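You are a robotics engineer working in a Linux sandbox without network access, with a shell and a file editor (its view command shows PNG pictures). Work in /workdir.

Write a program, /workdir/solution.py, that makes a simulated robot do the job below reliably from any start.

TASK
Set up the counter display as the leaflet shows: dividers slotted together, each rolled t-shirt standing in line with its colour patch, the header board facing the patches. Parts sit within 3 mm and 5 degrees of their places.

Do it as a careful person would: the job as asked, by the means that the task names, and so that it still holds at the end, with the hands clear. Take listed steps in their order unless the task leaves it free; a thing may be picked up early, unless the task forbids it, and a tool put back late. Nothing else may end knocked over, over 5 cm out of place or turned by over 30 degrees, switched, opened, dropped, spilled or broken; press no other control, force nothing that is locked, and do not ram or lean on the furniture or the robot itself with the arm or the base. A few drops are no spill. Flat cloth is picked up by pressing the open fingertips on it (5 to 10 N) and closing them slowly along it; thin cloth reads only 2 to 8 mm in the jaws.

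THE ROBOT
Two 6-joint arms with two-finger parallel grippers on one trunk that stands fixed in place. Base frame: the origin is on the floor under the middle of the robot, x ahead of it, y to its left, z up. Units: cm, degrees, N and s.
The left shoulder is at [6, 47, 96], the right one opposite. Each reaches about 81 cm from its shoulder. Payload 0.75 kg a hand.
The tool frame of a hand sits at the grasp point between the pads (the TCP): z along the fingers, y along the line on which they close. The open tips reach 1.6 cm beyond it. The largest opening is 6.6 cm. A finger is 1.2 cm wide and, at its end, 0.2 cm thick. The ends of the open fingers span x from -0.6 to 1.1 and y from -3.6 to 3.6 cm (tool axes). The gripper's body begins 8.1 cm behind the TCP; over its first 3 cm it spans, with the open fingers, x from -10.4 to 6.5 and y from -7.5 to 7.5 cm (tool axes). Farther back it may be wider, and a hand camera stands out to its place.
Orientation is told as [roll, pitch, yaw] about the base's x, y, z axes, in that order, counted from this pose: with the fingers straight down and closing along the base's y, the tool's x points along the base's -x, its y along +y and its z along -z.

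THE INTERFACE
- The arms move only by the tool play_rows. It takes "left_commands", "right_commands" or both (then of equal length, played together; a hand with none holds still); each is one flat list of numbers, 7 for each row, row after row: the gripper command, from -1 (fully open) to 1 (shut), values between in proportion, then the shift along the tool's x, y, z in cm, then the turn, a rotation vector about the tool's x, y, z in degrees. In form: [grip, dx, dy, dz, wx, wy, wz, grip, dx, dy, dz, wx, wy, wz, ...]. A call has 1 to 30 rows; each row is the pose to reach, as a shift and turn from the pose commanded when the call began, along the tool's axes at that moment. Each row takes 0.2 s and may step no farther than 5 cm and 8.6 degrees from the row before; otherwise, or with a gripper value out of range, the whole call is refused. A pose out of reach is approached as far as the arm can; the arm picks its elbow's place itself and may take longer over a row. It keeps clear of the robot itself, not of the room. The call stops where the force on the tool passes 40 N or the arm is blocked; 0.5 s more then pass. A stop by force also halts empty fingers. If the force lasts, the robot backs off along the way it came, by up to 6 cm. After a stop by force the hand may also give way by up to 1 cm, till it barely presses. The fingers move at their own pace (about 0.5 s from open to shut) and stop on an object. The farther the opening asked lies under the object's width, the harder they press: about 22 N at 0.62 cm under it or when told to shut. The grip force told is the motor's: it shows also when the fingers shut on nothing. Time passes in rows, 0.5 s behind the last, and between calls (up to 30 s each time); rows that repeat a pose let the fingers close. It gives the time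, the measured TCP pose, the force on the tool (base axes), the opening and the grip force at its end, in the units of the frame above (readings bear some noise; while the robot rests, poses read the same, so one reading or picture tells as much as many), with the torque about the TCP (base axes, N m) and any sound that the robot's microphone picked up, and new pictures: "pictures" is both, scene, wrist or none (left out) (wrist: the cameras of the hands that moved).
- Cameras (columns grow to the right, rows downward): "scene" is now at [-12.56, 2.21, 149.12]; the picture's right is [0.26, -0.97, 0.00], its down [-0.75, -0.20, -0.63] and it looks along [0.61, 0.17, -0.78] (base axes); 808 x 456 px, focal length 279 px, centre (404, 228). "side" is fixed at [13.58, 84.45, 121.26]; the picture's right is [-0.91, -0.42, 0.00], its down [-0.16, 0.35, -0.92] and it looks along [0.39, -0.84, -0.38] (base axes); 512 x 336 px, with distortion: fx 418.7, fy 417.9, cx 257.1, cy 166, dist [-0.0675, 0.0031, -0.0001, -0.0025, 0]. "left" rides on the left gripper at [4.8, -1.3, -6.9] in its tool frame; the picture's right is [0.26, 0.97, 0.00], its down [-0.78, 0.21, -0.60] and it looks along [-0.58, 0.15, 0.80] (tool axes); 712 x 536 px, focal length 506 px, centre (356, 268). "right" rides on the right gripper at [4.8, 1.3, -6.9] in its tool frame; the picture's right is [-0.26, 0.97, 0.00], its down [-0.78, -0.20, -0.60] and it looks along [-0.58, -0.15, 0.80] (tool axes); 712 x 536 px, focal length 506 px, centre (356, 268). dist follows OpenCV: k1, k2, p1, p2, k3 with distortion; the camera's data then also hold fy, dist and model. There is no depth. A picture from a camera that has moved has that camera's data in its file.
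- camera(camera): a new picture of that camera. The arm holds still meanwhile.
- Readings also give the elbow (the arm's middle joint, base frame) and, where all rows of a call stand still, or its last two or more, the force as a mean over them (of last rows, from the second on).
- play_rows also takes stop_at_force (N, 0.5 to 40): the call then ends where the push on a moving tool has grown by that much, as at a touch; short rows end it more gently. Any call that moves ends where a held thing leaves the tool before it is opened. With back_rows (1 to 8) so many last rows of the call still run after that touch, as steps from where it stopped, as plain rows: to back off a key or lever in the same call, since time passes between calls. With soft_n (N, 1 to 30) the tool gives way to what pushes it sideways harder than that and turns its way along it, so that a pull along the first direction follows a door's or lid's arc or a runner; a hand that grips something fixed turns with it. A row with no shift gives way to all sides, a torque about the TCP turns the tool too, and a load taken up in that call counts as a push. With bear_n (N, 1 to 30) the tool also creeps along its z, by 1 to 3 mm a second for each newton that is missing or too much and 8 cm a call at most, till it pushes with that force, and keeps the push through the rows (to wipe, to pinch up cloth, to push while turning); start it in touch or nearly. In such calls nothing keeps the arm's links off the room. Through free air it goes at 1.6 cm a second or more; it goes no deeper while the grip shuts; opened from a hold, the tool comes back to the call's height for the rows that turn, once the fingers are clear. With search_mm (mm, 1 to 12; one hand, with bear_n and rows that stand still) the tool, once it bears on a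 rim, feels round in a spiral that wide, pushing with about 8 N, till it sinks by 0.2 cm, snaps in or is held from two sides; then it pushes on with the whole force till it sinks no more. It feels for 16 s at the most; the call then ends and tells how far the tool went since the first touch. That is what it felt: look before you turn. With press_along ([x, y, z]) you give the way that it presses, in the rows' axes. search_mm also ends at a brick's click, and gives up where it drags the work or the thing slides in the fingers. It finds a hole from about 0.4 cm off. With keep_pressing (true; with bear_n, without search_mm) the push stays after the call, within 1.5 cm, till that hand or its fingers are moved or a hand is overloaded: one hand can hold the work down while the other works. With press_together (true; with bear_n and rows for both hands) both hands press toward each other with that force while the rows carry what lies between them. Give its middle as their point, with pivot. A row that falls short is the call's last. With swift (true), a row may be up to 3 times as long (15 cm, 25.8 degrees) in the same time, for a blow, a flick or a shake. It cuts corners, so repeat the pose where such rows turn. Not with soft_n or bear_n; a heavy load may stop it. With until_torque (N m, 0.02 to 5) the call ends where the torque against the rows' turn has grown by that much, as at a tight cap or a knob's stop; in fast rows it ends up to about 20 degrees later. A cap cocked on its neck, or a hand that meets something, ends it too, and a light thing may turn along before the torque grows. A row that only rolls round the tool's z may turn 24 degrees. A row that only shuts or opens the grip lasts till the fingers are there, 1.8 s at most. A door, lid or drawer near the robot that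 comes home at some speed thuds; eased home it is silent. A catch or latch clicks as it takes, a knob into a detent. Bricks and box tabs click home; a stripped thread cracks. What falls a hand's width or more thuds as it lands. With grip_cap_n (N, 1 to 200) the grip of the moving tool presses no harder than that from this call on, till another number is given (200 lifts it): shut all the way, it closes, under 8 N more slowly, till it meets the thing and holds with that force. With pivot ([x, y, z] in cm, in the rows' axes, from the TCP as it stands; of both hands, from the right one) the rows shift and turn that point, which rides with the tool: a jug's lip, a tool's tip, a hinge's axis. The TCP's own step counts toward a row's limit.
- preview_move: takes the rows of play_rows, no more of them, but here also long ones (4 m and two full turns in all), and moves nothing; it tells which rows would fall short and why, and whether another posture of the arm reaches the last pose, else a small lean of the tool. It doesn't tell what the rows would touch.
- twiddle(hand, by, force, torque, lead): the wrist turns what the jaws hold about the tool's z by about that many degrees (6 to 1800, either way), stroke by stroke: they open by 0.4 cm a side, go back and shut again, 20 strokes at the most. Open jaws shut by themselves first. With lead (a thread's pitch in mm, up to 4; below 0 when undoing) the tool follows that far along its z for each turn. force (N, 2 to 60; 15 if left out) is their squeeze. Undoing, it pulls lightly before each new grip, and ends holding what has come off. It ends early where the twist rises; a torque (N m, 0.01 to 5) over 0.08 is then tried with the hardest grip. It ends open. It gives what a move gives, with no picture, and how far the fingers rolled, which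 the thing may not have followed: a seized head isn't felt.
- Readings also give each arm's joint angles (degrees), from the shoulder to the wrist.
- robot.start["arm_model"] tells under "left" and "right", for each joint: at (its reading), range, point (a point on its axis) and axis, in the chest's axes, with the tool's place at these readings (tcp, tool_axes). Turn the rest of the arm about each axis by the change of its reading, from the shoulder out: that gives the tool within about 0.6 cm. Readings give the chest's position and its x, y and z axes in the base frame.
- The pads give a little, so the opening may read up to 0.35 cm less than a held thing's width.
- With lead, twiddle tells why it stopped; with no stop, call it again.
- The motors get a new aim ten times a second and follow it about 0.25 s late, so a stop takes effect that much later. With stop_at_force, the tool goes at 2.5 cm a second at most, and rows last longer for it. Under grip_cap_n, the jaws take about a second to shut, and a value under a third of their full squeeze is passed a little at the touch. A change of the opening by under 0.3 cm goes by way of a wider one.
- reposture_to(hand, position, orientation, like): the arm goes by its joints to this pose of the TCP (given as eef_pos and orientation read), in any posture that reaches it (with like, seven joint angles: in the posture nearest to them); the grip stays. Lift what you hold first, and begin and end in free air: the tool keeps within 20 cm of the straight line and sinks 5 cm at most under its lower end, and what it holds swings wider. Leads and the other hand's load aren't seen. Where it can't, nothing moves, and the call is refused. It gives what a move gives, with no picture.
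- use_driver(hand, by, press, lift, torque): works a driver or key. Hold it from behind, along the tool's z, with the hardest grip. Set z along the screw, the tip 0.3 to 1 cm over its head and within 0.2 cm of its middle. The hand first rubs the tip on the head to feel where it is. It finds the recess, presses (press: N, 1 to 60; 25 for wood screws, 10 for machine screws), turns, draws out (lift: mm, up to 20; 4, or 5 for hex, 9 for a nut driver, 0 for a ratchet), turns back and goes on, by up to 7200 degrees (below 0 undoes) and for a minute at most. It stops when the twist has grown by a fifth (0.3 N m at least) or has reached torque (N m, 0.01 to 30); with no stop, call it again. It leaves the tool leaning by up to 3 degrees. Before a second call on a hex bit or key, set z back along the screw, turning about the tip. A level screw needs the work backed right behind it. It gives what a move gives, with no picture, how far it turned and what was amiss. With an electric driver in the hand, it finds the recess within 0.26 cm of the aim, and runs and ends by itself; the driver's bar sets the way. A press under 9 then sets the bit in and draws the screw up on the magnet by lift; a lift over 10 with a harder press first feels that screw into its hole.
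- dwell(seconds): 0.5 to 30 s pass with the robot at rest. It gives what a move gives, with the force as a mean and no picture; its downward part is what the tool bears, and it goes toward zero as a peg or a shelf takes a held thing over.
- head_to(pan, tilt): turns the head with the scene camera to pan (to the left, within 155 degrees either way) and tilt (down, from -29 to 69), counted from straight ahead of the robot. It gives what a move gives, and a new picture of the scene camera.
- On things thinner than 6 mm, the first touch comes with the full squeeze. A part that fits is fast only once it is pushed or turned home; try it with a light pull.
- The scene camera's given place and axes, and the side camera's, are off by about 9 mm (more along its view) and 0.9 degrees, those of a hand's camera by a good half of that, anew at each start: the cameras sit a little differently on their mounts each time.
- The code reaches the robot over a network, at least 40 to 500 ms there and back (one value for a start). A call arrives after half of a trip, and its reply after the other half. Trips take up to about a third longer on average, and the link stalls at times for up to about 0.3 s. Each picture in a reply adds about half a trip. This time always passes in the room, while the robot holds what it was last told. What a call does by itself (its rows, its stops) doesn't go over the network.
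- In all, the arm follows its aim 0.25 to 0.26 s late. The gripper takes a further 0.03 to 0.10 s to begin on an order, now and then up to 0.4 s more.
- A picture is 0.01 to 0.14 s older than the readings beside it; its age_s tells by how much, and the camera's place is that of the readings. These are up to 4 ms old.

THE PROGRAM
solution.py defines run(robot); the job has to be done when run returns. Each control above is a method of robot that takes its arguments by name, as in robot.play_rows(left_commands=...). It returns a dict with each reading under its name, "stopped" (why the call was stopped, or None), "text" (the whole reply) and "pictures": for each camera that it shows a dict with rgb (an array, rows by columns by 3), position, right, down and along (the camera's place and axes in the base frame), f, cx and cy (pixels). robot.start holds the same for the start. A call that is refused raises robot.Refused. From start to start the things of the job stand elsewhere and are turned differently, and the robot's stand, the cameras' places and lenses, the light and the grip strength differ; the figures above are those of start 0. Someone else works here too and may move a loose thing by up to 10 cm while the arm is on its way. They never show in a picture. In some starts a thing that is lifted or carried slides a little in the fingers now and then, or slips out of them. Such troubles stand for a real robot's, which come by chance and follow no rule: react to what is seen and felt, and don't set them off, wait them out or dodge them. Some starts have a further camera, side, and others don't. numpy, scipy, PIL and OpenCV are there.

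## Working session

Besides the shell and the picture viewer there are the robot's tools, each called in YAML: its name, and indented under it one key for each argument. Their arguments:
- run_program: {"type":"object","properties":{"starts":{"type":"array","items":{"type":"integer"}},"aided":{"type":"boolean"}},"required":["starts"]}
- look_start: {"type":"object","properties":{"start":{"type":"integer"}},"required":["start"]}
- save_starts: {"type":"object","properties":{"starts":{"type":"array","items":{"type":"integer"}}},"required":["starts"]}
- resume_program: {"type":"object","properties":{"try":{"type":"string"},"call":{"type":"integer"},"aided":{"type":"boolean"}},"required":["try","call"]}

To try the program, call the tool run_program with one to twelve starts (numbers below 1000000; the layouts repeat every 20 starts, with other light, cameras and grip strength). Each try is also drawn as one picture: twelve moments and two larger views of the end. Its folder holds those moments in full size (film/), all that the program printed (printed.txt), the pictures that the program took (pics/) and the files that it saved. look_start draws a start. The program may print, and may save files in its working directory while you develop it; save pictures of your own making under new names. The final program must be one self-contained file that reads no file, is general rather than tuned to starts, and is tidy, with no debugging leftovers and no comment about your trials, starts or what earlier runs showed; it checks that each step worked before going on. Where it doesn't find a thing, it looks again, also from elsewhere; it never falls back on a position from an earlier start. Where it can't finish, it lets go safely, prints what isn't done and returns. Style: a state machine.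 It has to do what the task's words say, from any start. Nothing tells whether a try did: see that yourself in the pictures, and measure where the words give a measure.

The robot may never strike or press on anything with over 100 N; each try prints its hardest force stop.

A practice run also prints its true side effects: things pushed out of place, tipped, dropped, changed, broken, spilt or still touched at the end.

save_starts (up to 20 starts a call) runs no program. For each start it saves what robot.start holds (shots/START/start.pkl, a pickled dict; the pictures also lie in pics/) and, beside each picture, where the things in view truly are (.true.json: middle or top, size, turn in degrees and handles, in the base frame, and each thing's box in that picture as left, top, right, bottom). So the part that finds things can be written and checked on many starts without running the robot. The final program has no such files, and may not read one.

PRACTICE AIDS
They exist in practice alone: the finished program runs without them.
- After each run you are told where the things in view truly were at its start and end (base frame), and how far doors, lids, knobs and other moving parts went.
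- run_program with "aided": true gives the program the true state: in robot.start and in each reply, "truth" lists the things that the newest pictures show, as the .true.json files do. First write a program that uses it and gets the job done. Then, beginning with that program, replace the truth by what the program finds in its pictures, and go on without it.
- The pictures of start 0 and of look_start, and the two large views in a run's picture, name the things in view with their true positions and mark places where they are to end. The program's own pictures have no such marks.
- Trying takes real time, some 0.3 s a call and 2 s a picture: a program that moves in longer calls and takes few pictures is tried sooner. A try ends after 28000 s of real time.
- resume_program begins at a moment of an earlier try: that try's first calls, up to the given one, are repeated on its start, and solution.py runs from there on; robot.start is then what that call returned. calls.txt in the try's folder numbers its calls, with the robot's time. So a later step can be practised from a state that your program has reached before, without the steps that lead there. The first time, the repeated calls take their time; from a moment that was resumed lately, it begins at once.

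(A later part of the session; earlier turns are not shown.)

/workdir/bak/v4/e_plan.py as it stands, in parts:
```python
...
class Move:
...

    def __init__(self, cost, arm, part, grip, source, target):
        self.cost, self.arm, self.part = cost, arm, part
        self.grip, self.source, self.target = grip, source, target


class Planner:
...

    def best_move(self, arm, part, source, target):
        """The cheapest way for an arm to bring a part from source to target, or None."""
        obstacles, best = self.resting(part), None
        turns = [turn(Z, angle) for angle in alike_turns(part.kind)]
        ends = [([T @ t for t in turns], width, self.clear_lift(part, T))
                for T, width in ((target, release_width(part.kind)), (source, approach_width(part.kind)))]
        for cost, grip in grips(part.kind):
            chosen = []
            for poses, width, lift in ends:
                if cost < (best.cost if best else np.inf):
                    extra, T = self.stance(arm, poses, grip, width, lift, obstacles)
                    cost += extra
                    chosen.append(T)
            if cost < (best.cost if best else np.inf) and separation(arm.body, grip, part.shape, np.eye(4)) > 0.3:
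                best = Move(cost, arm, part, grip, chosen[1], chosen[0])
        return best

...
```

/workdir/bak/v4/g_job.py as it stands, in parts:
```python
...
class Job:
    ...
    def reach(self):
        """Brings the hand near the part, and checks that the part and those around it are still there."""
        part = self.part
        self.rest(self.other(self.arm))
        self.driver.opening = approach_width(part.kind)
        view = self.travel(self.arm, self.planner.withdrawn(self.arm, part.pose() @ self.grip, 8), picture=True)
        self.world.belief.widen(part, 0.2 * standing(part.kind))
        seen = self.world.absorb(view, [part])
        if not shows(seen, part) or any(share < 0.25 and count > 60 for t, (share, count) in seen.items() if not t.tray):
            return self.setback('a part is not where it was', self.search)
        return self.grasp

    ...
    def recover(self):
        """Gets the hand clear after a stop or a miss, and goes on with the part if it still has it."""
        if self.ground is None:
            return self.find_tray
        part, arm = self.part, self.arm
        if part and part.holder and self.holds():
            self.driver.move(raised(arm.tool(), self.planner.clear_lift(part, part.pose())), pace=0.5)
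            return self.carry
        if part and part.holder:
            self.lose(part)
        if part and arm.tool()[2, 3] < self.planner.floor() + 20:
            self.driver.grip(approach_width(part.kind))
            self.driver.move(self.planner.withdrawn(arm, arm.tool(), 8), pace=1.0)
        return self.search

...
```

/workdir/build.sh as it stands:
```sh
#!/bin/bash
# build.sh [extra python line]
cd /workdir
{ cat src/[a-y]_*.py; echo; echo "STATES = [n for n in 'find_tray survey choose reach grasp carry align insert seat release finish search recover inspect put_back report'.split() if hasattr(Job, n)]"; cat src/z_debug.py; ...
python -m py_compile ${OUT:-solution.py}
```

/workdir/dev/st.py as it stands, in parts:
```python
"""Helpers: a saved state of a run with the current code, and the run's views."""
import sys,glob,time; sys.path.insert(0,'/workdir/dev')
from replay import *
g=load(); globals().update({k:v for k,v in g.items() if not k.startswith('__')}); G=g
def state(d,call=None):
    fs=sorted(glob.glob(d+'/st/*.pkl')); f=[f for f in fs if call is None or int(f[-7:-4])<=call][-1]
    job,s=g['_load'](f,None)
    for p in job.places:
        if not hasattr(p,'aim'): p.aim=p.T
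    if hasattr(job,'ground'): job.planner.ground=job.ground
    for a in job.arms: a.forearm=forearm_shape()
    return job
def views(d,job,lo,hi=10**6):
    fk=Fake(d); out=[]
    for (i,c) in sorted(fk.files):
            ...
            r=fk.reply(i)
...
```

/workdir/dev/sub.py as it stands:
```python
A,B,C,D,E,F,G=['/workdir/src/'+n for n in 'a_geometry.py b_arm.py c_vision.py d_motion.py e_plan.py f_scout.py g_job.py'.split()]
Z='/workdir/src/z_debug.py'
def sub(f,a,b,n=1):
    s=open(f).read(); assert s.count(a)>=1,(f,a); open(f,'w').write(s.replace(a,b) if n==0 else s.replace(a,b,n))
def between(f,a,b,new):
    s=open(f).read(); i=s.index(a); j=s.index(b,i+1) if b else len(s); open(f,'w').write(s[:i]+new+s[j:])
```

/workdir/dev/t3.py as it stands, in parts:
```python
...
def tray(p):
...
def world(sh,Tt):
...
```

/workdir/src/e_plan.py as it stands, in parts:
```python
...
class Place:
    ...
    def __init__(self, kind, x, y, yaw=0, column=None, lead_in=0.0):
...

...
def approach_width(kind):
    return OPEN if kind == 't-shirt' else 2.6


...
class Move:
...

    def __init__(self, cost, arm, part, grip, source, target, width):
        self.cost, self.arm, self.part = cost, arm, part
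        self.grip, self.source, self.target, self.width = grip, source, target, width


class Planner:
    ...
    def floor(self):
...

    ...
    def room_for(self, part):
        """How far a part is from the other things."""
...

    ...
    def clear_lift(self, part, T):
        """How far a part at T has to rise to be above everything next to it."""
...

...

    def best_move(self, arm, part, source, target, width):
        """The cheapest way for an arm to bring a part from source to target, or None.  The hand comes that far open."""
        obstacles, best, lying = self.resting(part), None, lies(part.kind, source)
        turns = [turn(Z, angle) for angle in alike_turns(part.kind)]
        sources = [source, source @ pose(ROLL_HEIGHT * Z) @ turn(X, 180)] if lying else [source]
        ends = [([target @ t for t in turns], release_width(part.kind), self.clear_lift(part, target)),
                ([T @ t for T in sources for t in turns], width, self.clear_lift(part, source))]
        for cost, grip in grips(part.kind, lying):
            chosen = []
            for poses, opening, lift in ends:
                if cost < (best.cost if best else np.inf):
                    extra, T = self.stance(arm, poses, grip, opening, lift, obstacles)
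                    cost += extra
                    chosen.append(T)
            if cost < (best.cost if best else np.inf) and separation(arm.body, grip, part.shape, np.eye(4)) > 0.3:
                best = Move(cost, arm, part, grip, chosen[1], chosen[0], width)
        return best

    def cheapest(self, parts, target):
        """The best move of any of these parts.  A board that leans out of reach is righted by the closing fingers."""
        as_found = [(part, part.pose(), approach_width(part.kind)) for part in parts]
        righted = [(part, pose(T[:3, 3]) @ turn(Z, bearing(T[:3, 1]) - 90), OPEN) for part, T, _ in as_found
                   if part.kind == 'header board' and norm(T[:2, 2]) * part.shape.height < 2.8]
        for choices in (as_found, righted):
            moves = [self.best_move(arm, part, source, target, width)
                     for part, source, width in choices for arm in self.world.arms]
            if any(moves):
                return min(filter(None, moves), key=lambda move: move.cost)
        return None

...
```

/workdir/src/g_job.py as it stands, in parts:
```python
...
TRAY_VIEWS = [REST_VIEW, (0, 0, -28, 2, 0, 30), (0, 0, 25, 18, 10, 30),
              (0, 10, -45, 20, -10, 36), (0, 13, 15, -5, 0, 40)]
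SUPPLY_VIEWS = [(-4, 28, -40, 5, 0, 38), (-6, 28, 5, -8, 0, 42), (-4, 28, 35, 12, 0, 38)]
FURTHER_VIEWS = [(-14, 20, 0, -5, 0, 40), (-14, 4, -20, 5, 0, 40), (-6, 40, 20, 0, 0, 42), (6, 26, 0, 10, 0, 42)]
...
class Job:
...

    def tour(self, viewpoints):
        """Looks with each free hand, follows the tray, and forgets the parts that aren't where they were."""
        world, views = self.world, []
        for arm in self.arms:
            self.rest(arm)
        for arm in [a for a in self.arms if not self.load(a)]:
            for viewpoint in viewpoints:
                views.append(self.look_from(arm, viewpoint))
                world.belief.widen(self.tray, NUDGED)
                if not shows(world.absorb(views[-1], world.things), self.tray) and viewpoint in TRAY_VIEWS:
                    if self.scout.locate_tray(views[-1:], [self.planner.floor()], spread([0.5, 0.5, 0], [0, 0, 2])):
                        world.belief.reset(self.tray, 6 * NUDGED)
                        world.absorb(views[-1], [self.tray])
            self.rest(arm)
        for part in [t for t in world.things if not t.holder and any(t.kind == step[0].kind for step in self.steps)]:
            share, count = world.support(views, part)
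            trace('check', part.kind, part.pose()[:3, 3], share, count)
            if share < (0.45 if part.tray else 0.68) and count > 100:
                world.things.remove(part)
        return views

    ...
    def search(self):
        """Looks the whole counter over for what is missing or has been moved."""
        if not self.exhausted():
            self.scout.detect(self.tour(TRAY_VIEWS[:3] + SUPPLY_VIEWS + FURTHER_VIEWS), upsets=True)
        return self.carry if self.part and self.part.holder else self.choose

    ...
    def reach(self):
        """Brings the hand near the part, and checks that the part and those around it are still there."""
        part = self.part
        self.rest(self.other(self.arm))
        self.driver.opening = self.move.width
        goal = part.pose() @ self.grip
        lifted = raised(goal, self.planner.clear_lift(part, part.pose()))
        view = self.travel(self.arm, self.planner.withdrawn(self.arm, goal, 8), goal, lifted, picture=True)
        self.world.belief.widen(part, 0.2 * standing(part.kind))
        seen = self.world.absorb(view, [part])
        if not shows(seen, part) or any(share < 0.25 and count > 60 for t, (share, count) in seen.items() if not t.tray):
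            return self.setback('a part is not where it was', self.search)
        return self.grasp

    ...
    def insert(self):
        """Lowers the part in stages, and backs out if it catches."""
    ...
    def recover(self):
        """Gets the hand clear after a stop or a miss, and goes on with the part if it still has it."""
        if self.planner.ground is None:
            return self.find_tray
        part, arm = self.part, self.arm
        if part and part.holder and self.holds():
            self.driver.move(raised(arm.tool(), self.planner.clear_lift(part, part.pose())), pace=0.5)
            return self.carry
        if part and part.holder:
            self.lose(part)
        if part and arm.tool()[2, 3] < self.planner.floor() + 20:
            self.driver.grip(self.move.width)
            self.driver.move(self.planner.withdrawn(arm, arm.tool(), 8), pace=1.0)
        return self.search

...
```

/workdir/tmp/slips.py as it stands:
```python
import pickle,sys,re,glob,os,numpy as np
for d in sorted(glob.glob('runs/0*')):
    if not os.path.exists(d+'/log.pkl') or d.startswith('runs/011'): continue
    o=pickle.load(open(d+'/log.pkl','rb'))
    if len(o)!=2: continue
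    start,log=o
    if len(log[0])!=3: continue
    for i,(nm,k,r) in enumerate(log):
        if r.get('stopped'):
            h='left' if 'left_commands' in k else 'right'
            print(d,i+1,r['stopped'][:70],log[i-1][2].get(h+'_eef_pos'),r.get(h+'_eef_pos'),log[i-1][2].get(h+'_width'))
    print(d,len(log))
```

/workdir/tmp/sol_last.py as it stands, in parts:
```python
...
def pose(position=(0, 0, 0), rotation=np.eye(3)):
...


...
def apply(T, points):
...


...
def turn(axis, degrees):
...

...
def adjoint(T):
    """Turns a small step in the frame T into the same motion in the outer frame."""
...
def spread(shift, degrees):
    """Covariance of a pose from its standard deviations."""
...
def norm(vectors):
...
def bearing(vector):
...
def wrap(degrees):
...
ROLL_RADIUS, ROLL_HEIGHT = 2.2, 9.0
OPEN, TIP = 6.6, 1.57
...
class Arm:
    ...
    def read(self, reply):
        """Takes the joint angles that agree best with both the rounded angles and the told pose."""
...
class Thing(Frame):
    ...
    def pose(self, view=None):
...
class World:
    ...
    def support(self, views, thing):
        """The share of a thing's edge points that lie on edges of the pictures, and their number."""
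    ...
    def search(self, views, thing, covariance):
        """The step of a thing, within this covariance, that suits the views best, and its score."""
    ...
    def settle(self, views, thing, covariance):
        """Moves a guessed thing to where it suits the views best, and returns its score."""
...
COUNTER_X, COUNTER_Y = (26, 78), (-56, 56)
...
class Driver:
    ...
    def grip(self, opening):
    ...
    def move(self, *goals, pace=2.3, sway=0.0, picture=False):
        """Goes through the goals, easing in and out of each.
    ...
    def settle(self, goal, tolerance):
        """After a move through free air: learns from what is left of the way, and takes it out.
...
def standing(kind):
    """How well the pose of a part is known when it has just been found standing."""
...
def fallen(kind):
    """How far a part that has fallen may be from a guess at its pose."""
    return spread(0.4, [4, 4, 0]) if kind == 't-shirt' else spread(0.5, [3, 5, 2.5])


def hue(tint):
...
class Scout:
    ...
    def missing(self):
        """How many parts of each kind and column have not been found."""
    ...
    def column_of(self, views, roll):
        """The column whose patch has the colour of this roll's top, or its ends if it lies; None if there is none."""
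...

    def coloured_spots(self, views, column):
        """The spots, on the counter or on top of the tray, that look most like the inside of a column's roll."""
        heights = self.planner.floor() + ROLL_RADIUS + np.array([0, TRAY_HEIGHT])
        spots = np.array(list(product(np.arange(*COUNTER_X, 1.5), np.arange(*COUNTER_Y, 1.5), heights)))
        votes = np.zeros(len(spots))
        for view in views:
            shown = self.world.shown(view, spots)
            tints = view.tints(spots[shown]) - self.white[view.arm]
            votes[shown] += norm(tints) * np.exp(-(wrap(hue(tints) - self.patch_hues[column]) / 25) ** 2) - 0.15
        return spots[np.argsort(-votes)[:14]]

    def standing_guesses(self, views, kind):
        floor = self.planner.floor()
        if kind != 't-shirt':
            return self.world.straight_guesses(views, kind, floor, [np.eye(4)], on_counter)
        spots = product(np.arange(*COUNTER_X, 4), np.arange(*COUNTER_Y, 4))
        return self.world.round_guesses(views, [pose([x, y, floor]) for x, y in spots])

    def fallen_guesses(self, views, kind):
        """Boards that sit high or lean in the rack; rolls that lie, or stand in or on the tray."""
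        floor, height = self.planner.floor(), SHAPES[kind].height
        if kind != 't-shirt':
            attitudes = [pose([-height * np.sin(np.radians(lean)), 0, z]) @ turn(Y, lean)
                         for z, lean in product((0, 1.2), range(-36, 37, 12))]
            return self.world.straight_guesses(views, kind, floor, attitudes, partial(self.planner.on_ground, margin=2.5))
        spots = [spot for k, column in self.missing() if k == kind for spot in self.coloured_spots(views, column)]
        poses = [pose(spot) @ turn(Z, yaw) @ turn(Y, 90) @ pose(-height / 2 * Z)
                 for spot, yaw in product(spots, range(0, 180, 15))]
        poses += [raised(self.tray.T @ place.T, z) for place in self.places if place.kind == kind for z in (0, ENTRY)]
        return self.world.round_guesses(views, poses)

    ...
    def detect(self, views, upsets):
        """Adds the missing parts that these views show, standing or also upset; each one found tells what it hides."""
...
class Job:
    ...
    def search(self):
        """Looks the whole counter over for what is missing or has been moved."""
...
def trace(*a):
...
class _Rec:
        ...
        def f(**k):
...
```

```bash
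cd /workdir; cat dev/slides.py; python dev/slides.py '01[03]_*' | cut -c1-200 | tail -50
```

```text
import re,glob,sys,numpy as np
np.set_printoptions(precision=2,suppress=True)
for f in sorted(glob.glob('runs/'+sys.argv[1]+'/trace.txt')):
    L=open(f).read().split('\n'); out=[]; n=0
    for i,l in enumerate(L):
        if '== plan' in l: plan=l; n+=1
        if 'SETBACK' in l: out.append('   '+l[:130])
        if ' look ' in l and '*' in l:
            v=re.findall(r'\[([^\]]*)\]',l)
            if v:
                d=np.array(v[-1].split(),float)
                if np.linalg.norm(d[:3])>0.3 or np.linalg.norm(d[3:])>2: out.append(f"   {l[:4]} tilt {plan.split('tilt ')[1].split()[0]} {re.search(r'\S+\*\S+',l).group()} {d} prev: {L[i-1][4:20]}")
    print(f[5:-10],n,'moves'); print('\n'.join(out))
013_start46 22 moves
   126 SETBACK short divider at (-0.2, -5.3) in the tray no part is found that can be brought there
   327 SETBACK t-shirt at (-5.5, 2.6) in the tray dropped on purpose
   498 SETBACK header board at (7.8, 0.0) in the tray dropped on purpose
013_start47 24 moves
    85 SETBACK short divider at (-0.2, 5.3) in the tray dropped on purpose
   370 SETBACK t-shirt at (-0.2, -2.6) in the tray dropped on purpose
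   520 SETBACK header board at (7.8, 0.0) in the tray the hand does not get to the part
   557 SETBACK header board at (7.8, 0.0) in the tray the fingers have missed the part
   586 SETBACK header board at (7.8, 0.0) in the tray no part is found that can be brought there
   612 SETBACK header board at (7.8, 0.0) in the tray no part is found that can be brought there
   638 SETBACK header board at (7.8, 0.0) in the tray no part is found that can be brought there
   664 SETBACK header board at (7.8, 0.0) in the tray no part is found that can be brought there
013_start48 22 moves
   175 SETBACK t-shirt at (5.1, 7.9) in the tray dropped on purpose
   452 SETBACK t-shirt at (-5.5, -7.9) in the tray stopped in row 17 (right hand): the held thing left the tool; the commanded pose i
   518  tilt 65 he*:0.92/178 [-0.14  0.11  0.5  -0.24  0.02  0.46] prev: carry -> align t
013_start49 24 moves
   132 SETBACK short divider at (-0.2, -5.3) in the tray dropped on purpose
   139  tilt 25 sh*:0.95/65 [ 0.42 -0.01  0.28  0.22  4.69  0.3 ] prev: STAND BY right 4
   223 SETBACK t-shirt at (-0.2, 7.9) in the tray dropped on purpose
   316 SETBACK t-shirt at (-0.2, 2.6) in the tray dropped on purpose
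   422 SETBACK t-shirt at (-5.5, -2.6) in the tray dropped on purpose
   493 SETBACK t-shirt at (-0.2, -7.9) in the tray stopped in row 10 (right hand): the held thing left the tool; the commanded pose i
013_start50 21 moves
   119  tilt 15 sh*:0.91/104 [ 0.16  0.    0.09 -0.01  2.18  0.08] prev: carry -> align t
   397 SETBACK t-shirt at (-0.2, -7.9) in the tray dropped on purpose
013_start51 23 moves
    84 SETBACK short divider at (-0.2, 5.3) in the tray dropped on purpose
   143  tilt 20 sh*:0.84/117 [ 0.06 -0.01  0.33  0.09 -2.38  0.04] prev: carry -> align t
   255  tilt 8 t-0*:0.88/86 [ 0.08 -0.    0.49  0.12 -0.12 -0.02] prev: carry -> align t
   314 SETBACK t-shirt at (-0.2, 2.6) in the tray dropped on purpose
   457 SETBACK t-shirt at (-0.2, -7.9) in the tray dropped on purpose
   541  tilt 60 he*:0.93/109 [ 0.37 -0.02 -0.26  0.04  1.4  -0.19] prev:   settle [-0.01 
   543  tilt 60 he*:0.91/109 [ 0.52 -0.01 -0.55 -0.03  2.72 -0.33] prev: down 4.67 True l
   544 SETBACK header board at (7.8, 0.0) in the tray the part catches on its way in
   551  tilt 60 he*:0.87/111 [ 0.35 -0.03 -0.27  0.04  1.18 -0.07] prev:   settle [-0.00 
   552 SETBACK header board at (7.8, 0.0) in the tray the part catches on its way in
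013_start52 21 moves
    32 SETBACK long divider at (2.4, 0.0) in the tray dropped on purpose
   147 SETBACK short divider at (-0.2, 0.0) in the tray dropped on purpose
   207 SETBACK short divider at (-0.2, -5.3) in the tray dropped on purpose
   443 SETBACK t-shirt at (5.1, -7.9) in the tray dropped on purpose
   484 SETBACK t-shirt at (5.1, -7.9) in the tray the part does not get over its place
   486  tilt 28 t-3*:0.94/79 [ -2.86  -0.02  -0.66   0.16 -19.86  -0.  ] prev: carry -> align t
   487 SETBACK t-shirt at (5.1, -7.9) in the tray this grip no longer suits the place
   509 SETBACK t-shirt at (5.1, -7.9) in the tray the part does not get over its place
   511  tilt 28 t-3*:0.93/85 [-0.4  -0.    0.15  0.03 -3.87 -0.  ] prev: carry -> align t
   518 SETBACK t-shirt at (5.1, -7.9) in the tray the part does not get over its place
   527 SETBACK t-shirt at (5.1, -7.9) in the tray the part does not get over its place
```

```bash
cd /workdir; python tmp/slips.py | grep "left the tool" | cut -c1-220; for s in 010_start37:391 010_start44:419 013_start45:445 013_start48:452 013_start49:493; do d=${s%:*}; c=${s#*:}; echo "== $s"; grep -B5 "^$c SETBACK" runs/$d/trace.txt | cut -c1-130; grep -A60 "^$c SETBACK" runs/$d/trace.txt | grep found | cut -c1-130; done
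```

```text
runs/010_start37 390 stopped in row 8 (right hand): the held thing left the tool; the comma [51.07, -13.94, 85.6] [50.97, -13.67, 94.95] 4.27
runs/010_start44 418 stopped in row 5 (left hand): the held thing left the tool; the comman [64.79, 37.81, 93.93] [64.15, 37.74, 97.8] 0.22
runs/013_start45 445 stopped in row 11 (right hand): the held thing left the tool; the comm [41.54, -29.37, 86.22] [41.97, -28.47, 95.54] 4.2
runs/013_start48 452 stopped in row 17 (right hand): the held thing left the tool; the comm [41.38, -21.71, 85.7] [45.25, -7.1, 94.29] 4.22
runs/013_start49 493 stopped in row 10 (right hand): the held thing left the tool; the comm [51.21, -21.07, 85.89] [51.2, -20.43, 94.97] 4.28
== 010_start37:391
385 placed t-shirt [True True] [0.07 0.16] [0.05 0.06 0.00 0.16 0.04 -0.02]
385 == plan right t-3 [51.68 -13.19 75.06] -> [56.80 -3.64 75.64] cost 3.41 tilt 32 grip [-0.33 0.00 8.19] yaw [-0.00 39.99] str [
386  look 386 r cam 0.00 tr:0.98/64 sh:0.28/25 t-3:0.98/49 [-0.01 0.01 -0.00 0.03 -0.01 -0.00] 0.4s
387   settle [0.14 0.16 -0.04 0.12 0.03 0.38] [-0.07 0.27 -0.43 0.35 -0.18 -0.65] [-1.00 1.00 -1.00 -1.00 -1.00 1.00]
390 STOPPED stopped in row 8 (right hand): the held thing left the tool; the commanded pose is now the measured one
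391 SETBACK t-shirt at (5.1, -7.9) in the tray stopped in row 8 (right hand): the held thing left the tool; the commanded pose is 
== 010_start44:419
413 inspect -> choose t=1416 w 6.56
413 == plan left he [64.62 33.16 75.25] -> [59.34 4.16 75.83] cost 10.29 tilt 65 grip [-0.00 4.37 15.64] yaw [-90.10 -89.90] str [
414  look 414 l cam 0.04 tr:0.68/98 he:0.94/122 [0.03 0.05 -0.02 0.03 0.00 0.25] 0.6s
415   settle [-0.13 0.07 -0.27 0.02 0.40 -0.06] [-0.07 -0.07 0.65 -0.11 0.03 -0.22] [1.00 1.00 -1.00 1.00 -1.00 1.00]
418 STOPPED stopped in row 5 (left hand): the held thing left the tool; the commanded pose is now the measured one
419 SETBACK header board at (7.8, 0.0) in the tray stopped in row 5 (left hand): the held thing left the tool; the commanded pose 
445 found header board [65.08 36.30 75.38] 0.47 0.74 1955 None
== 013_start45:445
440 placed t-shirt [True True] [0.11 0.44] [-0.00 -0.06 0.10 -0.24 -0.37 0.45]
440 == plan right t-2 [41.37 -29.39 75.37] -> [51.23 1.05 75.97] cost 4.33 tilt 28 grip [-0.25 0.00 8.21] yaw [80.00 39.88] str [3
441  look 441 r cam 0.01 tr:0.85/554 t-2:1.00/51 t-2:0.10/48 lo:0.26/61 [0.01 0.02 0.01 0.02 0.03 -0.00] 1.0s
442   settle [-0.11 0.06 -0.06 -0.10 0.24 0.26] [0.14 0.10 -0.06 -0.26 0.20 0.18] [1.00 1.00 -1.00 1.00 -1.00 -1.00]
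445 STOPPED stopped in row 11 (right hand): the held thing left the tool; the commanded pose is now the measured one
445 SETBACK t-shirt at (-0.2, -2.6) in the tray stopped in row 11 (right hand): the held thing left the tool; the commanded pose i
474 found t-shirt [41.23 -29.29 75.37] -0.00 [0.00 0.00 1.00] 0.98 617 2
== 013_start48:452
447 placed t-shirt [True True] [0.13 0.32] [0.03 0.15 0.02 0.32 0.00 0.01]
447 == plan right t-3 [42.24 -21.45 75.02] -> [46.55 -4.00 75.61] cost 2.48 tilt 20 grip [-0.09 0.00 8.24] yaw [70.00 50.59] str [
448  look 448 r cam 0.01 tr:0.91/619 t-3:1.00/51 [-0.01 -0.03 0.01 0.03 0.02 -0.00] 0.7s
449   settle [0.03 0.07 -0.06 -0.09 0.14 0.17] [0.05 0.23 -0.30 -0.09 0.25 0.00] [1.00 1.00 -1.00 1.00 -1.00 -1.00]
452 STOPPED stopped in row 17 (right hand): the held thing left the tool; the commanded pose is now the measured one
452 SETBACK t-shirt at (-5.5, -7.9) in the tray stopped in row 17 (right hand): the held thing left the tool; the commanded pose i
481 found t-shirt [43.46 -16.06 75.02] 0.00 [0.00 -0.00 1.00] 0.93 835 3
== 013_start49:493
488 placed t-shirt [True True] [0.12 0.41] [0.03 0.15 -0.01 0.37 -0.18 -0.20]
488 == plan right t-3 [51.63 -21.21 75.09] -> [51.44 -3.81 75.69] cost 2.41 tilt 20 grip [-0.09 0.00 8.24] yaw [0.00 40.00] str [4
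489  look 489 r cam 0.01 tr:1.00/21 t-3:1.00/61 [0.00 -0.01 -0.00 0.01 -0.03 -0.00] 0.3s
490   settle [-0.08 0.08 -0.06 0.15 0.23 -0.05] [0.04 0.05 -0.02 0.34 0.05 -0.11] [-1.00 1.00 -1.00 -1.00 -1.00 1.00]
493 STOPPED stopped in row 10 (right hand): the held thing left the tool; the commanded pose is now the measured one
493 SETBACK t-shirt at (-0.2, -7.9) in the tray stopped in row 10 (right hand): the held thing left the tool; the commanded pose i
522 found t-shirt [51.21 -21.52 75.15] -0.00 [-0.00 -0.00 1.00] 0.93 865 3
```

```bash
cd /workdir; grep -n "found\|check short\|SETBACK\|plan" runs/013_start46/trace.txt | head -42 | cut -c1-150; grep -h "^ *2[0-9] found" runs/01[03]_*/trace.txt | grep -v t-shirt | awk '{print $3,$4,$5,$(NF-2),$(NF-1)}' | sort -k4 -n | head -8
```

```text
53: 26 found long divider [42.93 33.50 75.33] 0.84 [-0.01 -0.01 1.00] 0.85 870 None
54: 26 found short divider [37.73 33.45 75.26] 0.54 [-0.00 -0.00 1.00] 0.87 620 None
55: 26 found long divider [58.55 33.69 75.24] 0.07 [-0.00 0.00 1.00] 0.82 842 None
56: 26 found short divider [48.17 33.56 75.20] 0.64 [-0.00 -0.00 1.00] 0.86 678 None
57: 26 found short divider [53.40 33.61 75.26] 1.10 [-0.01 -0.01 1.00] 0.85 679 None
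58: 26 found header board [63.77 33.76 75.17] 0.38 [0.01 -0.01 1.00] 0.83 687 None
59: 26 found t-shirt [51.26 -28.55 75.26] 0.00 [-0.00 0.00 1.00] 0.90 408 1
60: 26 found t-shirt [41.13 -12.97 75.23] 0.00 [0.01 -0.00 1.00] 0.94 366 1
61: 26 found t-shirt [51.18 -12.92 75.26] 0.00 [-0.00 0.00 1.00] 0.90 348 3
62: 26 found t-shirt [41.24 -28.63 75.28] -0.00 [0.00 0.00 1.00] 0.99 311 2
63: 26 found t-shirt [51.26 -20.73 75.31] 0.00 [-0.00 0.00 1.00] 0.89 376 3
64: 26 found t-shirt [41.20 -20.82 75.32] -0.00 [0.00 0.00 1.00] 0.94 310 3
65: 26 found t-shirt [51.36 -36.35 75.27] 0.00 [-0.00 0.00 1.00] 0.92 276 2
66: 26 found t-shirt [61.17 -12.81 75.25] -0.00 [0.01 0.00 1.00] 0.89 349 0
67: 26 found t-shirt [41.34 -36.44 75.23] 0.00 [0.00 -0.00 1.00] 0.97 231 2
68: 26 found t-shirt [61.31 -28.48 75.27] -0.00 [0.00 0.01 1.00] 0.82 353 0
69: 26 found t-shirt [61.25 -20.63 75.21] 0.00 [-0.00 0.00 1.00] 0.87 308 0
70: 26 found t-shirt [61.42 -36.28 75.19] 0.00 [-0.00 0.00 1.00] 0.91 234 1
72: 26 == plan left lo [42.95 33.51 75.27] -> [53.42 4.60 75.87] cost 3.11 tilt 25 grip [-0.00 1.69 4.12] yaw [-89.49 -89.49] str [36.70 57.03] q 24 1
95: 47 == plan left lo [58.60 33.63 75.18] -> [48.14 4.58 75.87] cost 17.65 tilt 45 grip [-0.00 7.07 4.99] yaw [-89.63 -89.47] str [52.65 46.71] q 51 
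126: 79 check short divider [37.74 33.46 75.24] 0.64 196
128: 79 check short divider [48.16 33.55 75.21] 0.79 391
129: 79 check short divider [53.37 33.61 75.22] 0.79 413
145: 79 == plan left sh [48.16 33.55 75.21] -> [50.70 9.90 75.87] cost 1.75 tilt 5 grip [0.00 0.20 4.12] yaw [-89.55 0.59] str [43.60 56.81] q 31 100 
168:101 == plan left sh [53.37 33.61 75.22] -> [50.76 4.62 75.87] cost 3.09 tilt 20 grip [-0.00 0.91 4.14] yaw [-89.59 0.59] str [47.60 57.36] q 38 88
193:126 SETBACK short divider at (-0.2, -5.3) in the tray no part is found that can be brought there
216:153 check short divider [50.69 9.97 75.84] 0.80 1264
217:153 check short divider [50.73 4.61 75.84] 0.78 1163
231:153 found short divider [37.76 33.48 75.29] 0.67 [-0.01 -0.01 1.00] 0.84 1319 None
233:153 == plan left sh [37.76 33.48 75.29] -> [50.79 -0.69 75.87] cost 5.51 tilt 25 grip [-0.00 4.19 4.12] yaw [-89.33 0.48] str [31.29 57.46] q 17 1
267:190 check short divider [50.67 9.94 75.83] 0.88 608
268:190 check short divider [50.73 4.61 75.83] 0.89 588
282:190 check short divider [50.76 -0.71 75.84] 0.88 584
285:190 == plan right t-0 [61.26 -28.45 75.26] -> [38.00 0.00 75.27] cost 0.26 tilt 8 grip [0.14 0.00 7.43] yaw [40.00 60.00] str [56.06 54.47] q 50 5
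296:205 == plan left t-0 [37.99 -0.13 75.26] -> [55.96 12.61 75.87] cost 1.54 tilt 12 grip [0.06 0.00 8.24] yaw [-60.04 -29.38] str [53.20 56.87] q 43
318:228 == plan right t-0 [61.21 -20.64 75.25] -> [38.00 0.00 75.27] cost 0.45 tilt 12 grip [0.06 0.00 7.44] yaw [30.00 60.00] str [57.20 53.00] q 54 
329:244 == plan left t-0 [37.99 -0.07 75.26] -> [50.67 12.54 75.87] cost 1.02 tilt 8 grip [0.14 0.00 8.23] yaw [-50.03 -29.41] str [54.63 54.17] q 45 
349:263 == plan right t-0 [61.13 -12.84 75.26] -> [45.37 12.51 75.87] cost 7.31 tilt 40 grip [-0.48 0.00 8.14] yaw [70.00 50.57] str [54.89 58.06] q 5
368:283 == plan left t-1 [41.11 -13.00 75.31] -> [56.02 7.31 75.87] cost 5.23 tilt 32 grip [-0.33 0.00 8.19] yaw [-60.00 -79.31] str [58.66 56.05] q 6
388:302 == plan right t-1 [61.34 -36.26 75.25] -> [50.74 7.27 75.87] cost 6.35 tilt 40 grip [-0.48 0.00 8.14] yaw [60.00 40.59] str [48.50 57.19] q 39
406:322 == plan right t-1 [51.26 -28.53 75.28] -> [45.42 7.20 75.87] cost 4.63 tilt 32 grip [-0.33 0.00 8.19] yaw [70.00 40.65] str [42.38 56.52] q 28
411:327 SETBACK t-shirt at (-5.5, 2.6) in the tray dropped on purpose
long divider [59.61 0.80 818
header board [64.62 0.82 681
long divider [58.55 0.82 842
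header board [63.77 0.83 687
header board [64.42 0.83 693
header board [64.80 0.83 744
short divider [38.57 0.83 673
header board [64.76 0.84 715
```

```bash
cd /workdir; grep -h SETBACK runs/0{08,09,10,13}_*/trace.txt | sed 's/.*in the tray //' | cut -c1-50 | sed 's/[0-9.]\+/N/g' | sort | uniq -c | sort -rn; grep -H "not where" runs/*/trace.txt | cut -c1-140; python - <<'E'
import sys; sys.path.insert(0,'dev')
from sub import *
sub(E,"    return OPEN if kind == 't-shirt' else 2.6","    return 2.6 if kind.endswith('divider') else OPEN")
sub(E,'''    def __init__(self, cost, arm, part, grip, source, target, width):
        self.cost, self.arm, self.part = cost, arm, part
        self.grip, self.source, self.target, self.width = grip, source, target, width
''','''    def __init__(self, cost, arm, part, grip, source, target):
        self.cost, self.arm, self.part = cost, arm, part
        self.grip, self.source, self.target = grip, source, target
''')
sub(E,'''    def best_move(self, arm, part, source, target, width):
        """The cheapest way for an arm to bring a part from source to target, or None.  The hand comes that far open."""''','''    def best_move(self, arm, part, source, target):
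        """The cheapest way for an arm to bring a part from source to target, or None."""''')
sub(E,"for t in turns], width, self.clear_lift(part, source))]","for t in turns], approach_width(part.kind), self.clear_lift(part, source))]")
sub(E,"chosen[1], chosen[0], width)","chosen[1], chosen[0])")
sub(E,'''        as_found = [(part, part.pose(), approach_width(part.kind)) for part in parts]
        righted = [(part, pose(T[:3, 3]) @ turn(Z, bearing(T[:3, 1]) - 90), OPEN) for part, T, _ in as_found''','''        as_found = [(part, part.pose()) for part in parts]
        righted = [(part, pose(T[:3, 3]) @ turn(Z, bearing(T[:3, 1]) - 90)) for part, T in as_found''')
sub(E,'''            moves = [self.best_move(arm, part, source, target, width)
                     for part, source, width in choices for arm in self.world.arms]''','''            moves = [self.best_move(arm, part, source, target) for part, source in choices for arm in self.world.arms]''')
sub(G,"self.driver.opening = self.move.width","self.driver.opening = approach_width(part.kind)")
sub(G,"self.driver.grip(self.move.width)","self.driver.grip(approach_width(part.kind))")
# tour threshold
sub(G,'''    def tour(self, viewpoints):
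        """Looks with each free hand, follows the tray, and forgets the parts that aren't where they were."""''','''    def tour(self, viewpoints, enough=0.45):
        """Looks with each free hand, follows the tray, and forgets the parts that aren't where they were.

        enough is the support that a part outside the tray needs to be kept."""''')
sub(G,"(0.45 if part.tray else 0.68)","(0.45 if part.tray else enough)")
sub(G,"self.tour(TRAY_VIEWS[:3] + SUPPLY_VIEWS + FURTHER_VIEWS)","self.tour(TRAY_VIEWS[:3] + SUPPLY_VIEWS + FURTHER_VIEWS, enough=0.68)")
E
grep -n "width" src/g_job.py src/e_plan.py src/z_debug.py | cut -c1-150
```

```text
     20 dropped on purpose
      9 the part catches on its way in
      5 there is no way to bring it there
      5 no part is found that can be brought there
      4 the part does not get over its place
      4 it is N cm and N degrees off
      3 stopped in row N (right hand): the held thing lef
      1 this grip no longer suits the place
      1 the hand does not get to the part
      1 the fingers have missed the part
      1 stopped in row N (right hand): the held thing left
      1 stopped in row N (left hand): the held thing left 
runs/011_start6/trace.txt:130 SETBACK a part is not where it was
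runs/011_start7/trace.txt: 43 SETBACK a part is not where it was
src/g_job.py:69:        width = thickness(self.part.kind)
src/g_job.py:70:        return -0.2 - width / 15 < self.arm.width - width < 0.3
src/g_job.py:95:        return self.planner.way(arm, goal, max(arm.width, self.drivers[arm].opening), self.load(arm))
src/g_job.py:177:        driver.grip(release_width(part.kind))
src/g_job.py:179:        driver.opening = approach_width(part.kind)
src/g_job.py:262:        self.driver.opening = approach_width(part.kind)
src/g_job.py:327:            trace('down', height, seen, 'lag', lag, 'part', _dg(gap(self.part.pose(), raised(self.target(), height))), 'tray', self.t
src/g_job.py:381:            self.driver.grip(approach_width(part.kind))
src/e_plan.py:48:def approach_width(kind):
src/e_plan.py:52:def release_width(kind):
src/e_plan.py:139:    def hand(self, arm, tool, width):
src/e_plan.py:140:        return [(finger_shape(round(width, 1)), tool), (arm.body, tool)]
src/e_plan.py:149:    def stance(self, arm, poses, grip, width, lift, obstacles):
src/e_plan.py:162:                hands = self.hand(arm, tool, width) + self.hand(arm, tool @ pose(-3 * Z), width)
src/e_plan.py:174:        ends = [([target @ t for t in turns], release_width(part.kind), self.clear_lift(part, target)),
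src/e_plan.py:175:                ([T @ t for T in sources for t in turns], approach_width(part.kind), self.clear_lift(part, source))]
src/e_plan.py:201:        hand = self.hand(arm, tool, release_width(part.kind))
src/e_plan.py:232:    def way(self, arm, goal, width, load=None):
src/e_plan.py:241:            movers = (self.hand(arm, T, width) + ([(load.shape, T @ load.T)] if load else []) for T in along(across, 1.5))
src/z_debug.py:25:            for sh in [finger_shape(view.widths[a])] + [a.body] * (a is not view.arm):
src/z_debug.py:94:            trace(name, '->', getattr(nx, '__name__', None), 't=%.0f' % _LOG[-1][2].get('time_s', 0), *(['w', self.move.arm.width] i
```

```bash
cd /workdir; python - <<'E'
import sys; sys.path.insert(0,'dev')
from sub import *
between(F,"    def coloured_spots(self","    def standing_guesses",'''    def coloured_poses(self, views, column):
        """Poses, at any slant, that put both ends of a roll where the views show a column's colour."""
        heights = self.planner.floor() + np.arange(ROLL_RADIUS, 13, 1.1)
        spots = np.array(list(product(np.arange(*COUNTER_X, 1.1), np.arange(*COUNTER_Y, 1.1), heights)))
        votes, poses = np.zeros(len(spots)), []
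        for view in views:
            shown = self.world.shown(view, spots)
            tints = view.tints(spots[shown]) - self.white[view.arm]
            likeness = np.exp(-(wrap(hue(tints) - self.patch_hues[column]) / 25) ** 2)
            votes[shown] += np.minimum(norm(tints), 0.5) * likeness - 0.15
        for end in spots[np.argsort(-votes)[:40]]:
            other = spots[np.where(np.abs(norm(spots - end) - 6) < 0.6, votes, -np.inf).argmax()]
            axis = (other - end) * (1 if other[2] > end[2] else -1)
            slant = np.degrees(np.arctan2(norm(axis[:2]), axis[2]))
            poses.append(pose((end + other) / 2) @ turn(Z, bearing(axis)) @ turn(Y, slant) @ pose(-ROLL_HEIGHT / 2 * Z))
        return poses

''')
between(F,"        spots = [spot for k, column in self.missing()","        poses += [raised","        poses = [T for k, column in self.missing() if k == kind for T in self.coloured_poses(views, column)]\n")
sub(F,"rolls that lie, or stand in or on the tray.","rolls that lie, lean, or stand in or on the tray.")
sub(F,'''    return spread(0.4, [4, 4, 0]) if kind == 't-shirt' else spread(0.5, [3, 5, 2.5])
''','''    if kind != 't-shirt':
        return spread(0.5, [3, 5, 2.5])
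    about_middle = adjoint(pose(ROLL_HEIGHT / 2 * Z))
    return about_middle @ spread(0.6, [9, 9, 0]) @ about_middle.T
''')
E
./build.sh
cat > dev/fall3.py <<'E'
"""Repeats the searches of recorded runs."""
import sys,re; sys.path.insert(0,'/workdir/dev')
from st import *
def redo(name,call):
    d='runs/'+name; L=open(d+'/trace.txt').read().split('\n')
    fs=sorted(int(f[-7:-4]) for f in glob.glob(d+'/st/*.pkl')); lo=min(f for f in fs if f>=call); hi=min(int(l.split()[0]) for l in L if 'search ->' in l and int(l.split()[0])>lo)
    job=state(d,hi); w=job.world; V=views(d,job,lo+1,hi)
    olds=[l for l in L if l.split()[:2]==[str(hi),'found']]
    w.things=[t for t in w.things if not any(norm(t.pose()[:3,3]-np.array(re.search(r'\[([^\]]*)\]',l).group(1).split(),float))<0.1 for l in olds)]
    return job,w,V,olds
if __name__=='__main__':
  for a in sys.argv[1:]:
    name,call=a.split(':'); job,w,V,olds=redo(name,int(call)); print('==',a,len(V),dict(job.scout.missing())); print('  old',*olds,sep='\n  ')
    del G['_OUT'][:]; t0=time.process_time(); job.scout.detect(V,True); print(*G['_OUT'],'cpu %.0f'%(time.process_time()-t0),sep='\n',flush=True)
E
(python dev/fall3.py 013_start45:333 013_start47:370 013_start49:223 013_start49:316 013_start49:422 013_start50:397 > tmp/f1.txt 2>&1 &  python dev/fall3.py 013_start52:443 013_start46:327 013_start48:175 013_start51:314 013_start51:457 013_start48:452 > tmp/f2.txt 2>&1; wait); cat tmp/f1.txt tmp/f2.txt | cut -c1-140
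```

```text
== 013_start45:333 20 {('t-shirt', 1): 1}
  old
  0 found t-shirt [59.22 -4.42 81.30] 164.34 [-0.89 0.00 0.46] 0.89 1169 1
cpu 47
== 013_start47:370 20 {('t-shirt', 2): 1}
  old
  398 found t-shirt [46.71 -33.15 77.50] -74.53 [-0.42 0.91 -0.01] 0.96 699 2
  0 found t-shirt [46.69 -33.16 77.52] -65.40 [-0.42 0.91 -0.01] 0.97 698 2
cpu 47
== 013_start49:223 20 {('t-shirt', 0): 1}
  old
  253 found t-shirt [38.53 -0.05 75.07] -0.00 [0.01 0.01 1.00] 0.97 737 0
  0 found t-shirt [38.52 -0.04 75.07] -0.00 [0.01 0.00 1.00] 0.96 739 0
cpu 47
== 013_start49:316 20 {('t-shirt', 1): 1}
  old
  345 found t-shirt [61.17 -36.72 75.09] 0.00 [-0.00 0.01 1.00] 0.93 691 1
  0 found t-shirt [61.15 -36.73 75.15] 0.00 [-0.01 0.01 1.00] 0.92 690 1
cpu 51
== 013_start49:422 20 {('t-shirt', 2): 1}
  old
  452 found t-shirt [41.20 -36.95 75.10] -0.00 [0.00 0.00 1.00] 0.98 510 2
  0 found t-shirt [41.20 -36.97 75.06] 0.00 [-0.00 0.00 1.00] 0.97 510 2
cpu 50
== 013_start50:397 20 {('t-shirt', 3): 1}
  old
  425 found t-shirt [52.60 -19.84 74.91] -0.00 [-0.00 -0.00 1.00] 0.95 1049 3
  0 found t-shirt [52.58 -19.84 74.92] -0.00 [-0.00 -0.00 1.00] 0.95 1050 3
cpu 46
== 013_start52:443 20 {('t-shirt', 3): 1}
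  old
cpu 47
== 013_start46:327 20 {('t-shirt', 1): 1}
  old
  355 found t-shirt [51.50 -28.64 75.28] -0.00 [-0.00 -0.00 1.00] 0.94 827 1
  0 found t-shirt [51.52 -28.66 75.27] 0.02 [0.00 0.00 1.00] 0.94 826 1
cpu 48
== 013_start48:175 20 {('t-shirt', 0): 1}
  old
  204 found t-shirt [58.04 -24.65 75.06] -0.00 [0.01 0.00 1.00] 0.88 715 0
  0 found t-shirt [58.08 -24.64 75.03] 0.00 [0.00 -0.00 1.00] 0.87 714 0
cpu 45
== 013_start51:314 20 {('t-shirt', 1): 1}
  old
  343 found t-shirt [61.34 -36.94 75.32] 0.00 [-0.00 0.00 1.00] 0.96 705 1
  0 found t-shirt [61.36 -36.94 75.32] 116.41 [-0.00 0.00 1.00] 0.95 706 1
cpu 50
== 013_start51:457 20 {('t-shirt', 3): 1}
  old
  485 found t-shirt [51.53 -17.12 75.37] 0.00 [-0.00 0.01 1.00] 0.94 1181 3
  0 found t-shirt [51.50 -17.11 75.35] -0.00 [0.00 0.01 1.00] 0.94 1183 3
cpu 48
== 013_start48:452 20 {('t-shirt', 3): 1}
  old
  481 found t-shirt [43.46 -16.06 75.02] 0.00 [0.00 -0.00 1.00] 0.93 835 3
  0 found t-shirt [43.45 -16.07 75.02] 0.00 [0.00 -0.00 1.00] 0.93 834 3
cpu 46
```

```bash
cd /workdir; cat > tmp/d52.py <<'E'
import sys; sys.path.insert(0,'/workdir/dev')
from fall3 import *
job,w,V,olds=redo('013_start52',443); sc=job.scout
np.set_printoptions(precision=2,suppress=True)
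P=sc.coloured_poses(V,3)
for T in P[:40:5]: print(apply(T,4.5*Z),T[:3,2])
gs=sc.fallen_guesses(V,'t-shirt')
for p in gs[:8]:
    r0=job.planner.room_for(p); m0=apply(p.T,4.5*Z)
    s=w.settle(V,p,fallen('t-shirt')); s=w.settle(V,p,standing('t-shirt'))
    print(m0,'room %.2f'%r0,'->',apply(p.T,4.5*Z),p.T[:3,2],'%.0f'%s,w.support(V,p),'room %.2f'%job.planner.room_for(p),sc.column_of(V,p))
E
python tmp/d52.py
```

```text
[58.45 -3.75 84.89] [0.91 0.18 0.37]
[58.45 -1.55 83.79] [-0.86 -0.51  0.  ]
[58.45 -3.75 84.89] [0.91 0.18 0.37]
[57.9  -2.1  84.34] [0.7  0.7  0.17]
[57.9  -2.65 84.34] [0.78 0.2  0.59]
[59.55 -3.2  83.24] [0.91 0.37 0.18]
[58.45 -2.65 83.79] [0.86 0.51 0.  ]
[59.   -2.65 84.34] [0.69 0.51 0.51]
[58.55 -3.15 83.24] room -0.07 -> [58.67 -3.04 83.09] [0.7  0.47 0.53] 299 (np.float64(0.8836251287332647), 971) room -0.05 3
[58.5  -3.1  83.24] room -0.14 -> [58.68 -3.03 83.07] [0.68 0.47 0.56] 289 (np.float64(0.8787564766839379), 965) room -0.05 3
[51.52 11.51 80.09] room -0.17 -> [51.5  11.51 80.1 ] [0.01 0.01 1.  ] 191 (np.float64(0.8771266540642723), 529) room -0.22 0
[46.19  6.25 80.09] room -0.27 -> [46.26  6.12 80.09] [-0.01  0.01  1.  ] 237 (np.float64(0.8895800933125972), 643) room -0.18 1
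[46.4   0.95 80.09] room -0.23 -> [46.33  1.02 80.1 ] [ 0.01 -0.02  1.  ] 222 (np.float64(0.8711048158640227), 706) room -0.25 2
[46.47 11.55 80.09] room -0.22 -> [46.31 11.53 80.1 ] [ 0.03 -0.    1.  ] 240 (np.float64(0.8997093023255814), 688) room -0.34 0
[56.82 11.48 80.09] room -0.20 -> [56.7  11.53 80.12] [ 0.04 -0.03  1.  ] 140 (np.float64(0.8257425742574257), 505) room -0.51 0
[58.5  -2.8  83.24] room -0.29 -> [58.67 -3.02 83.09] [0.7  0.47 0.54] 307 (np.float64(0.8850931677018633), 966) room -0.07 3
```

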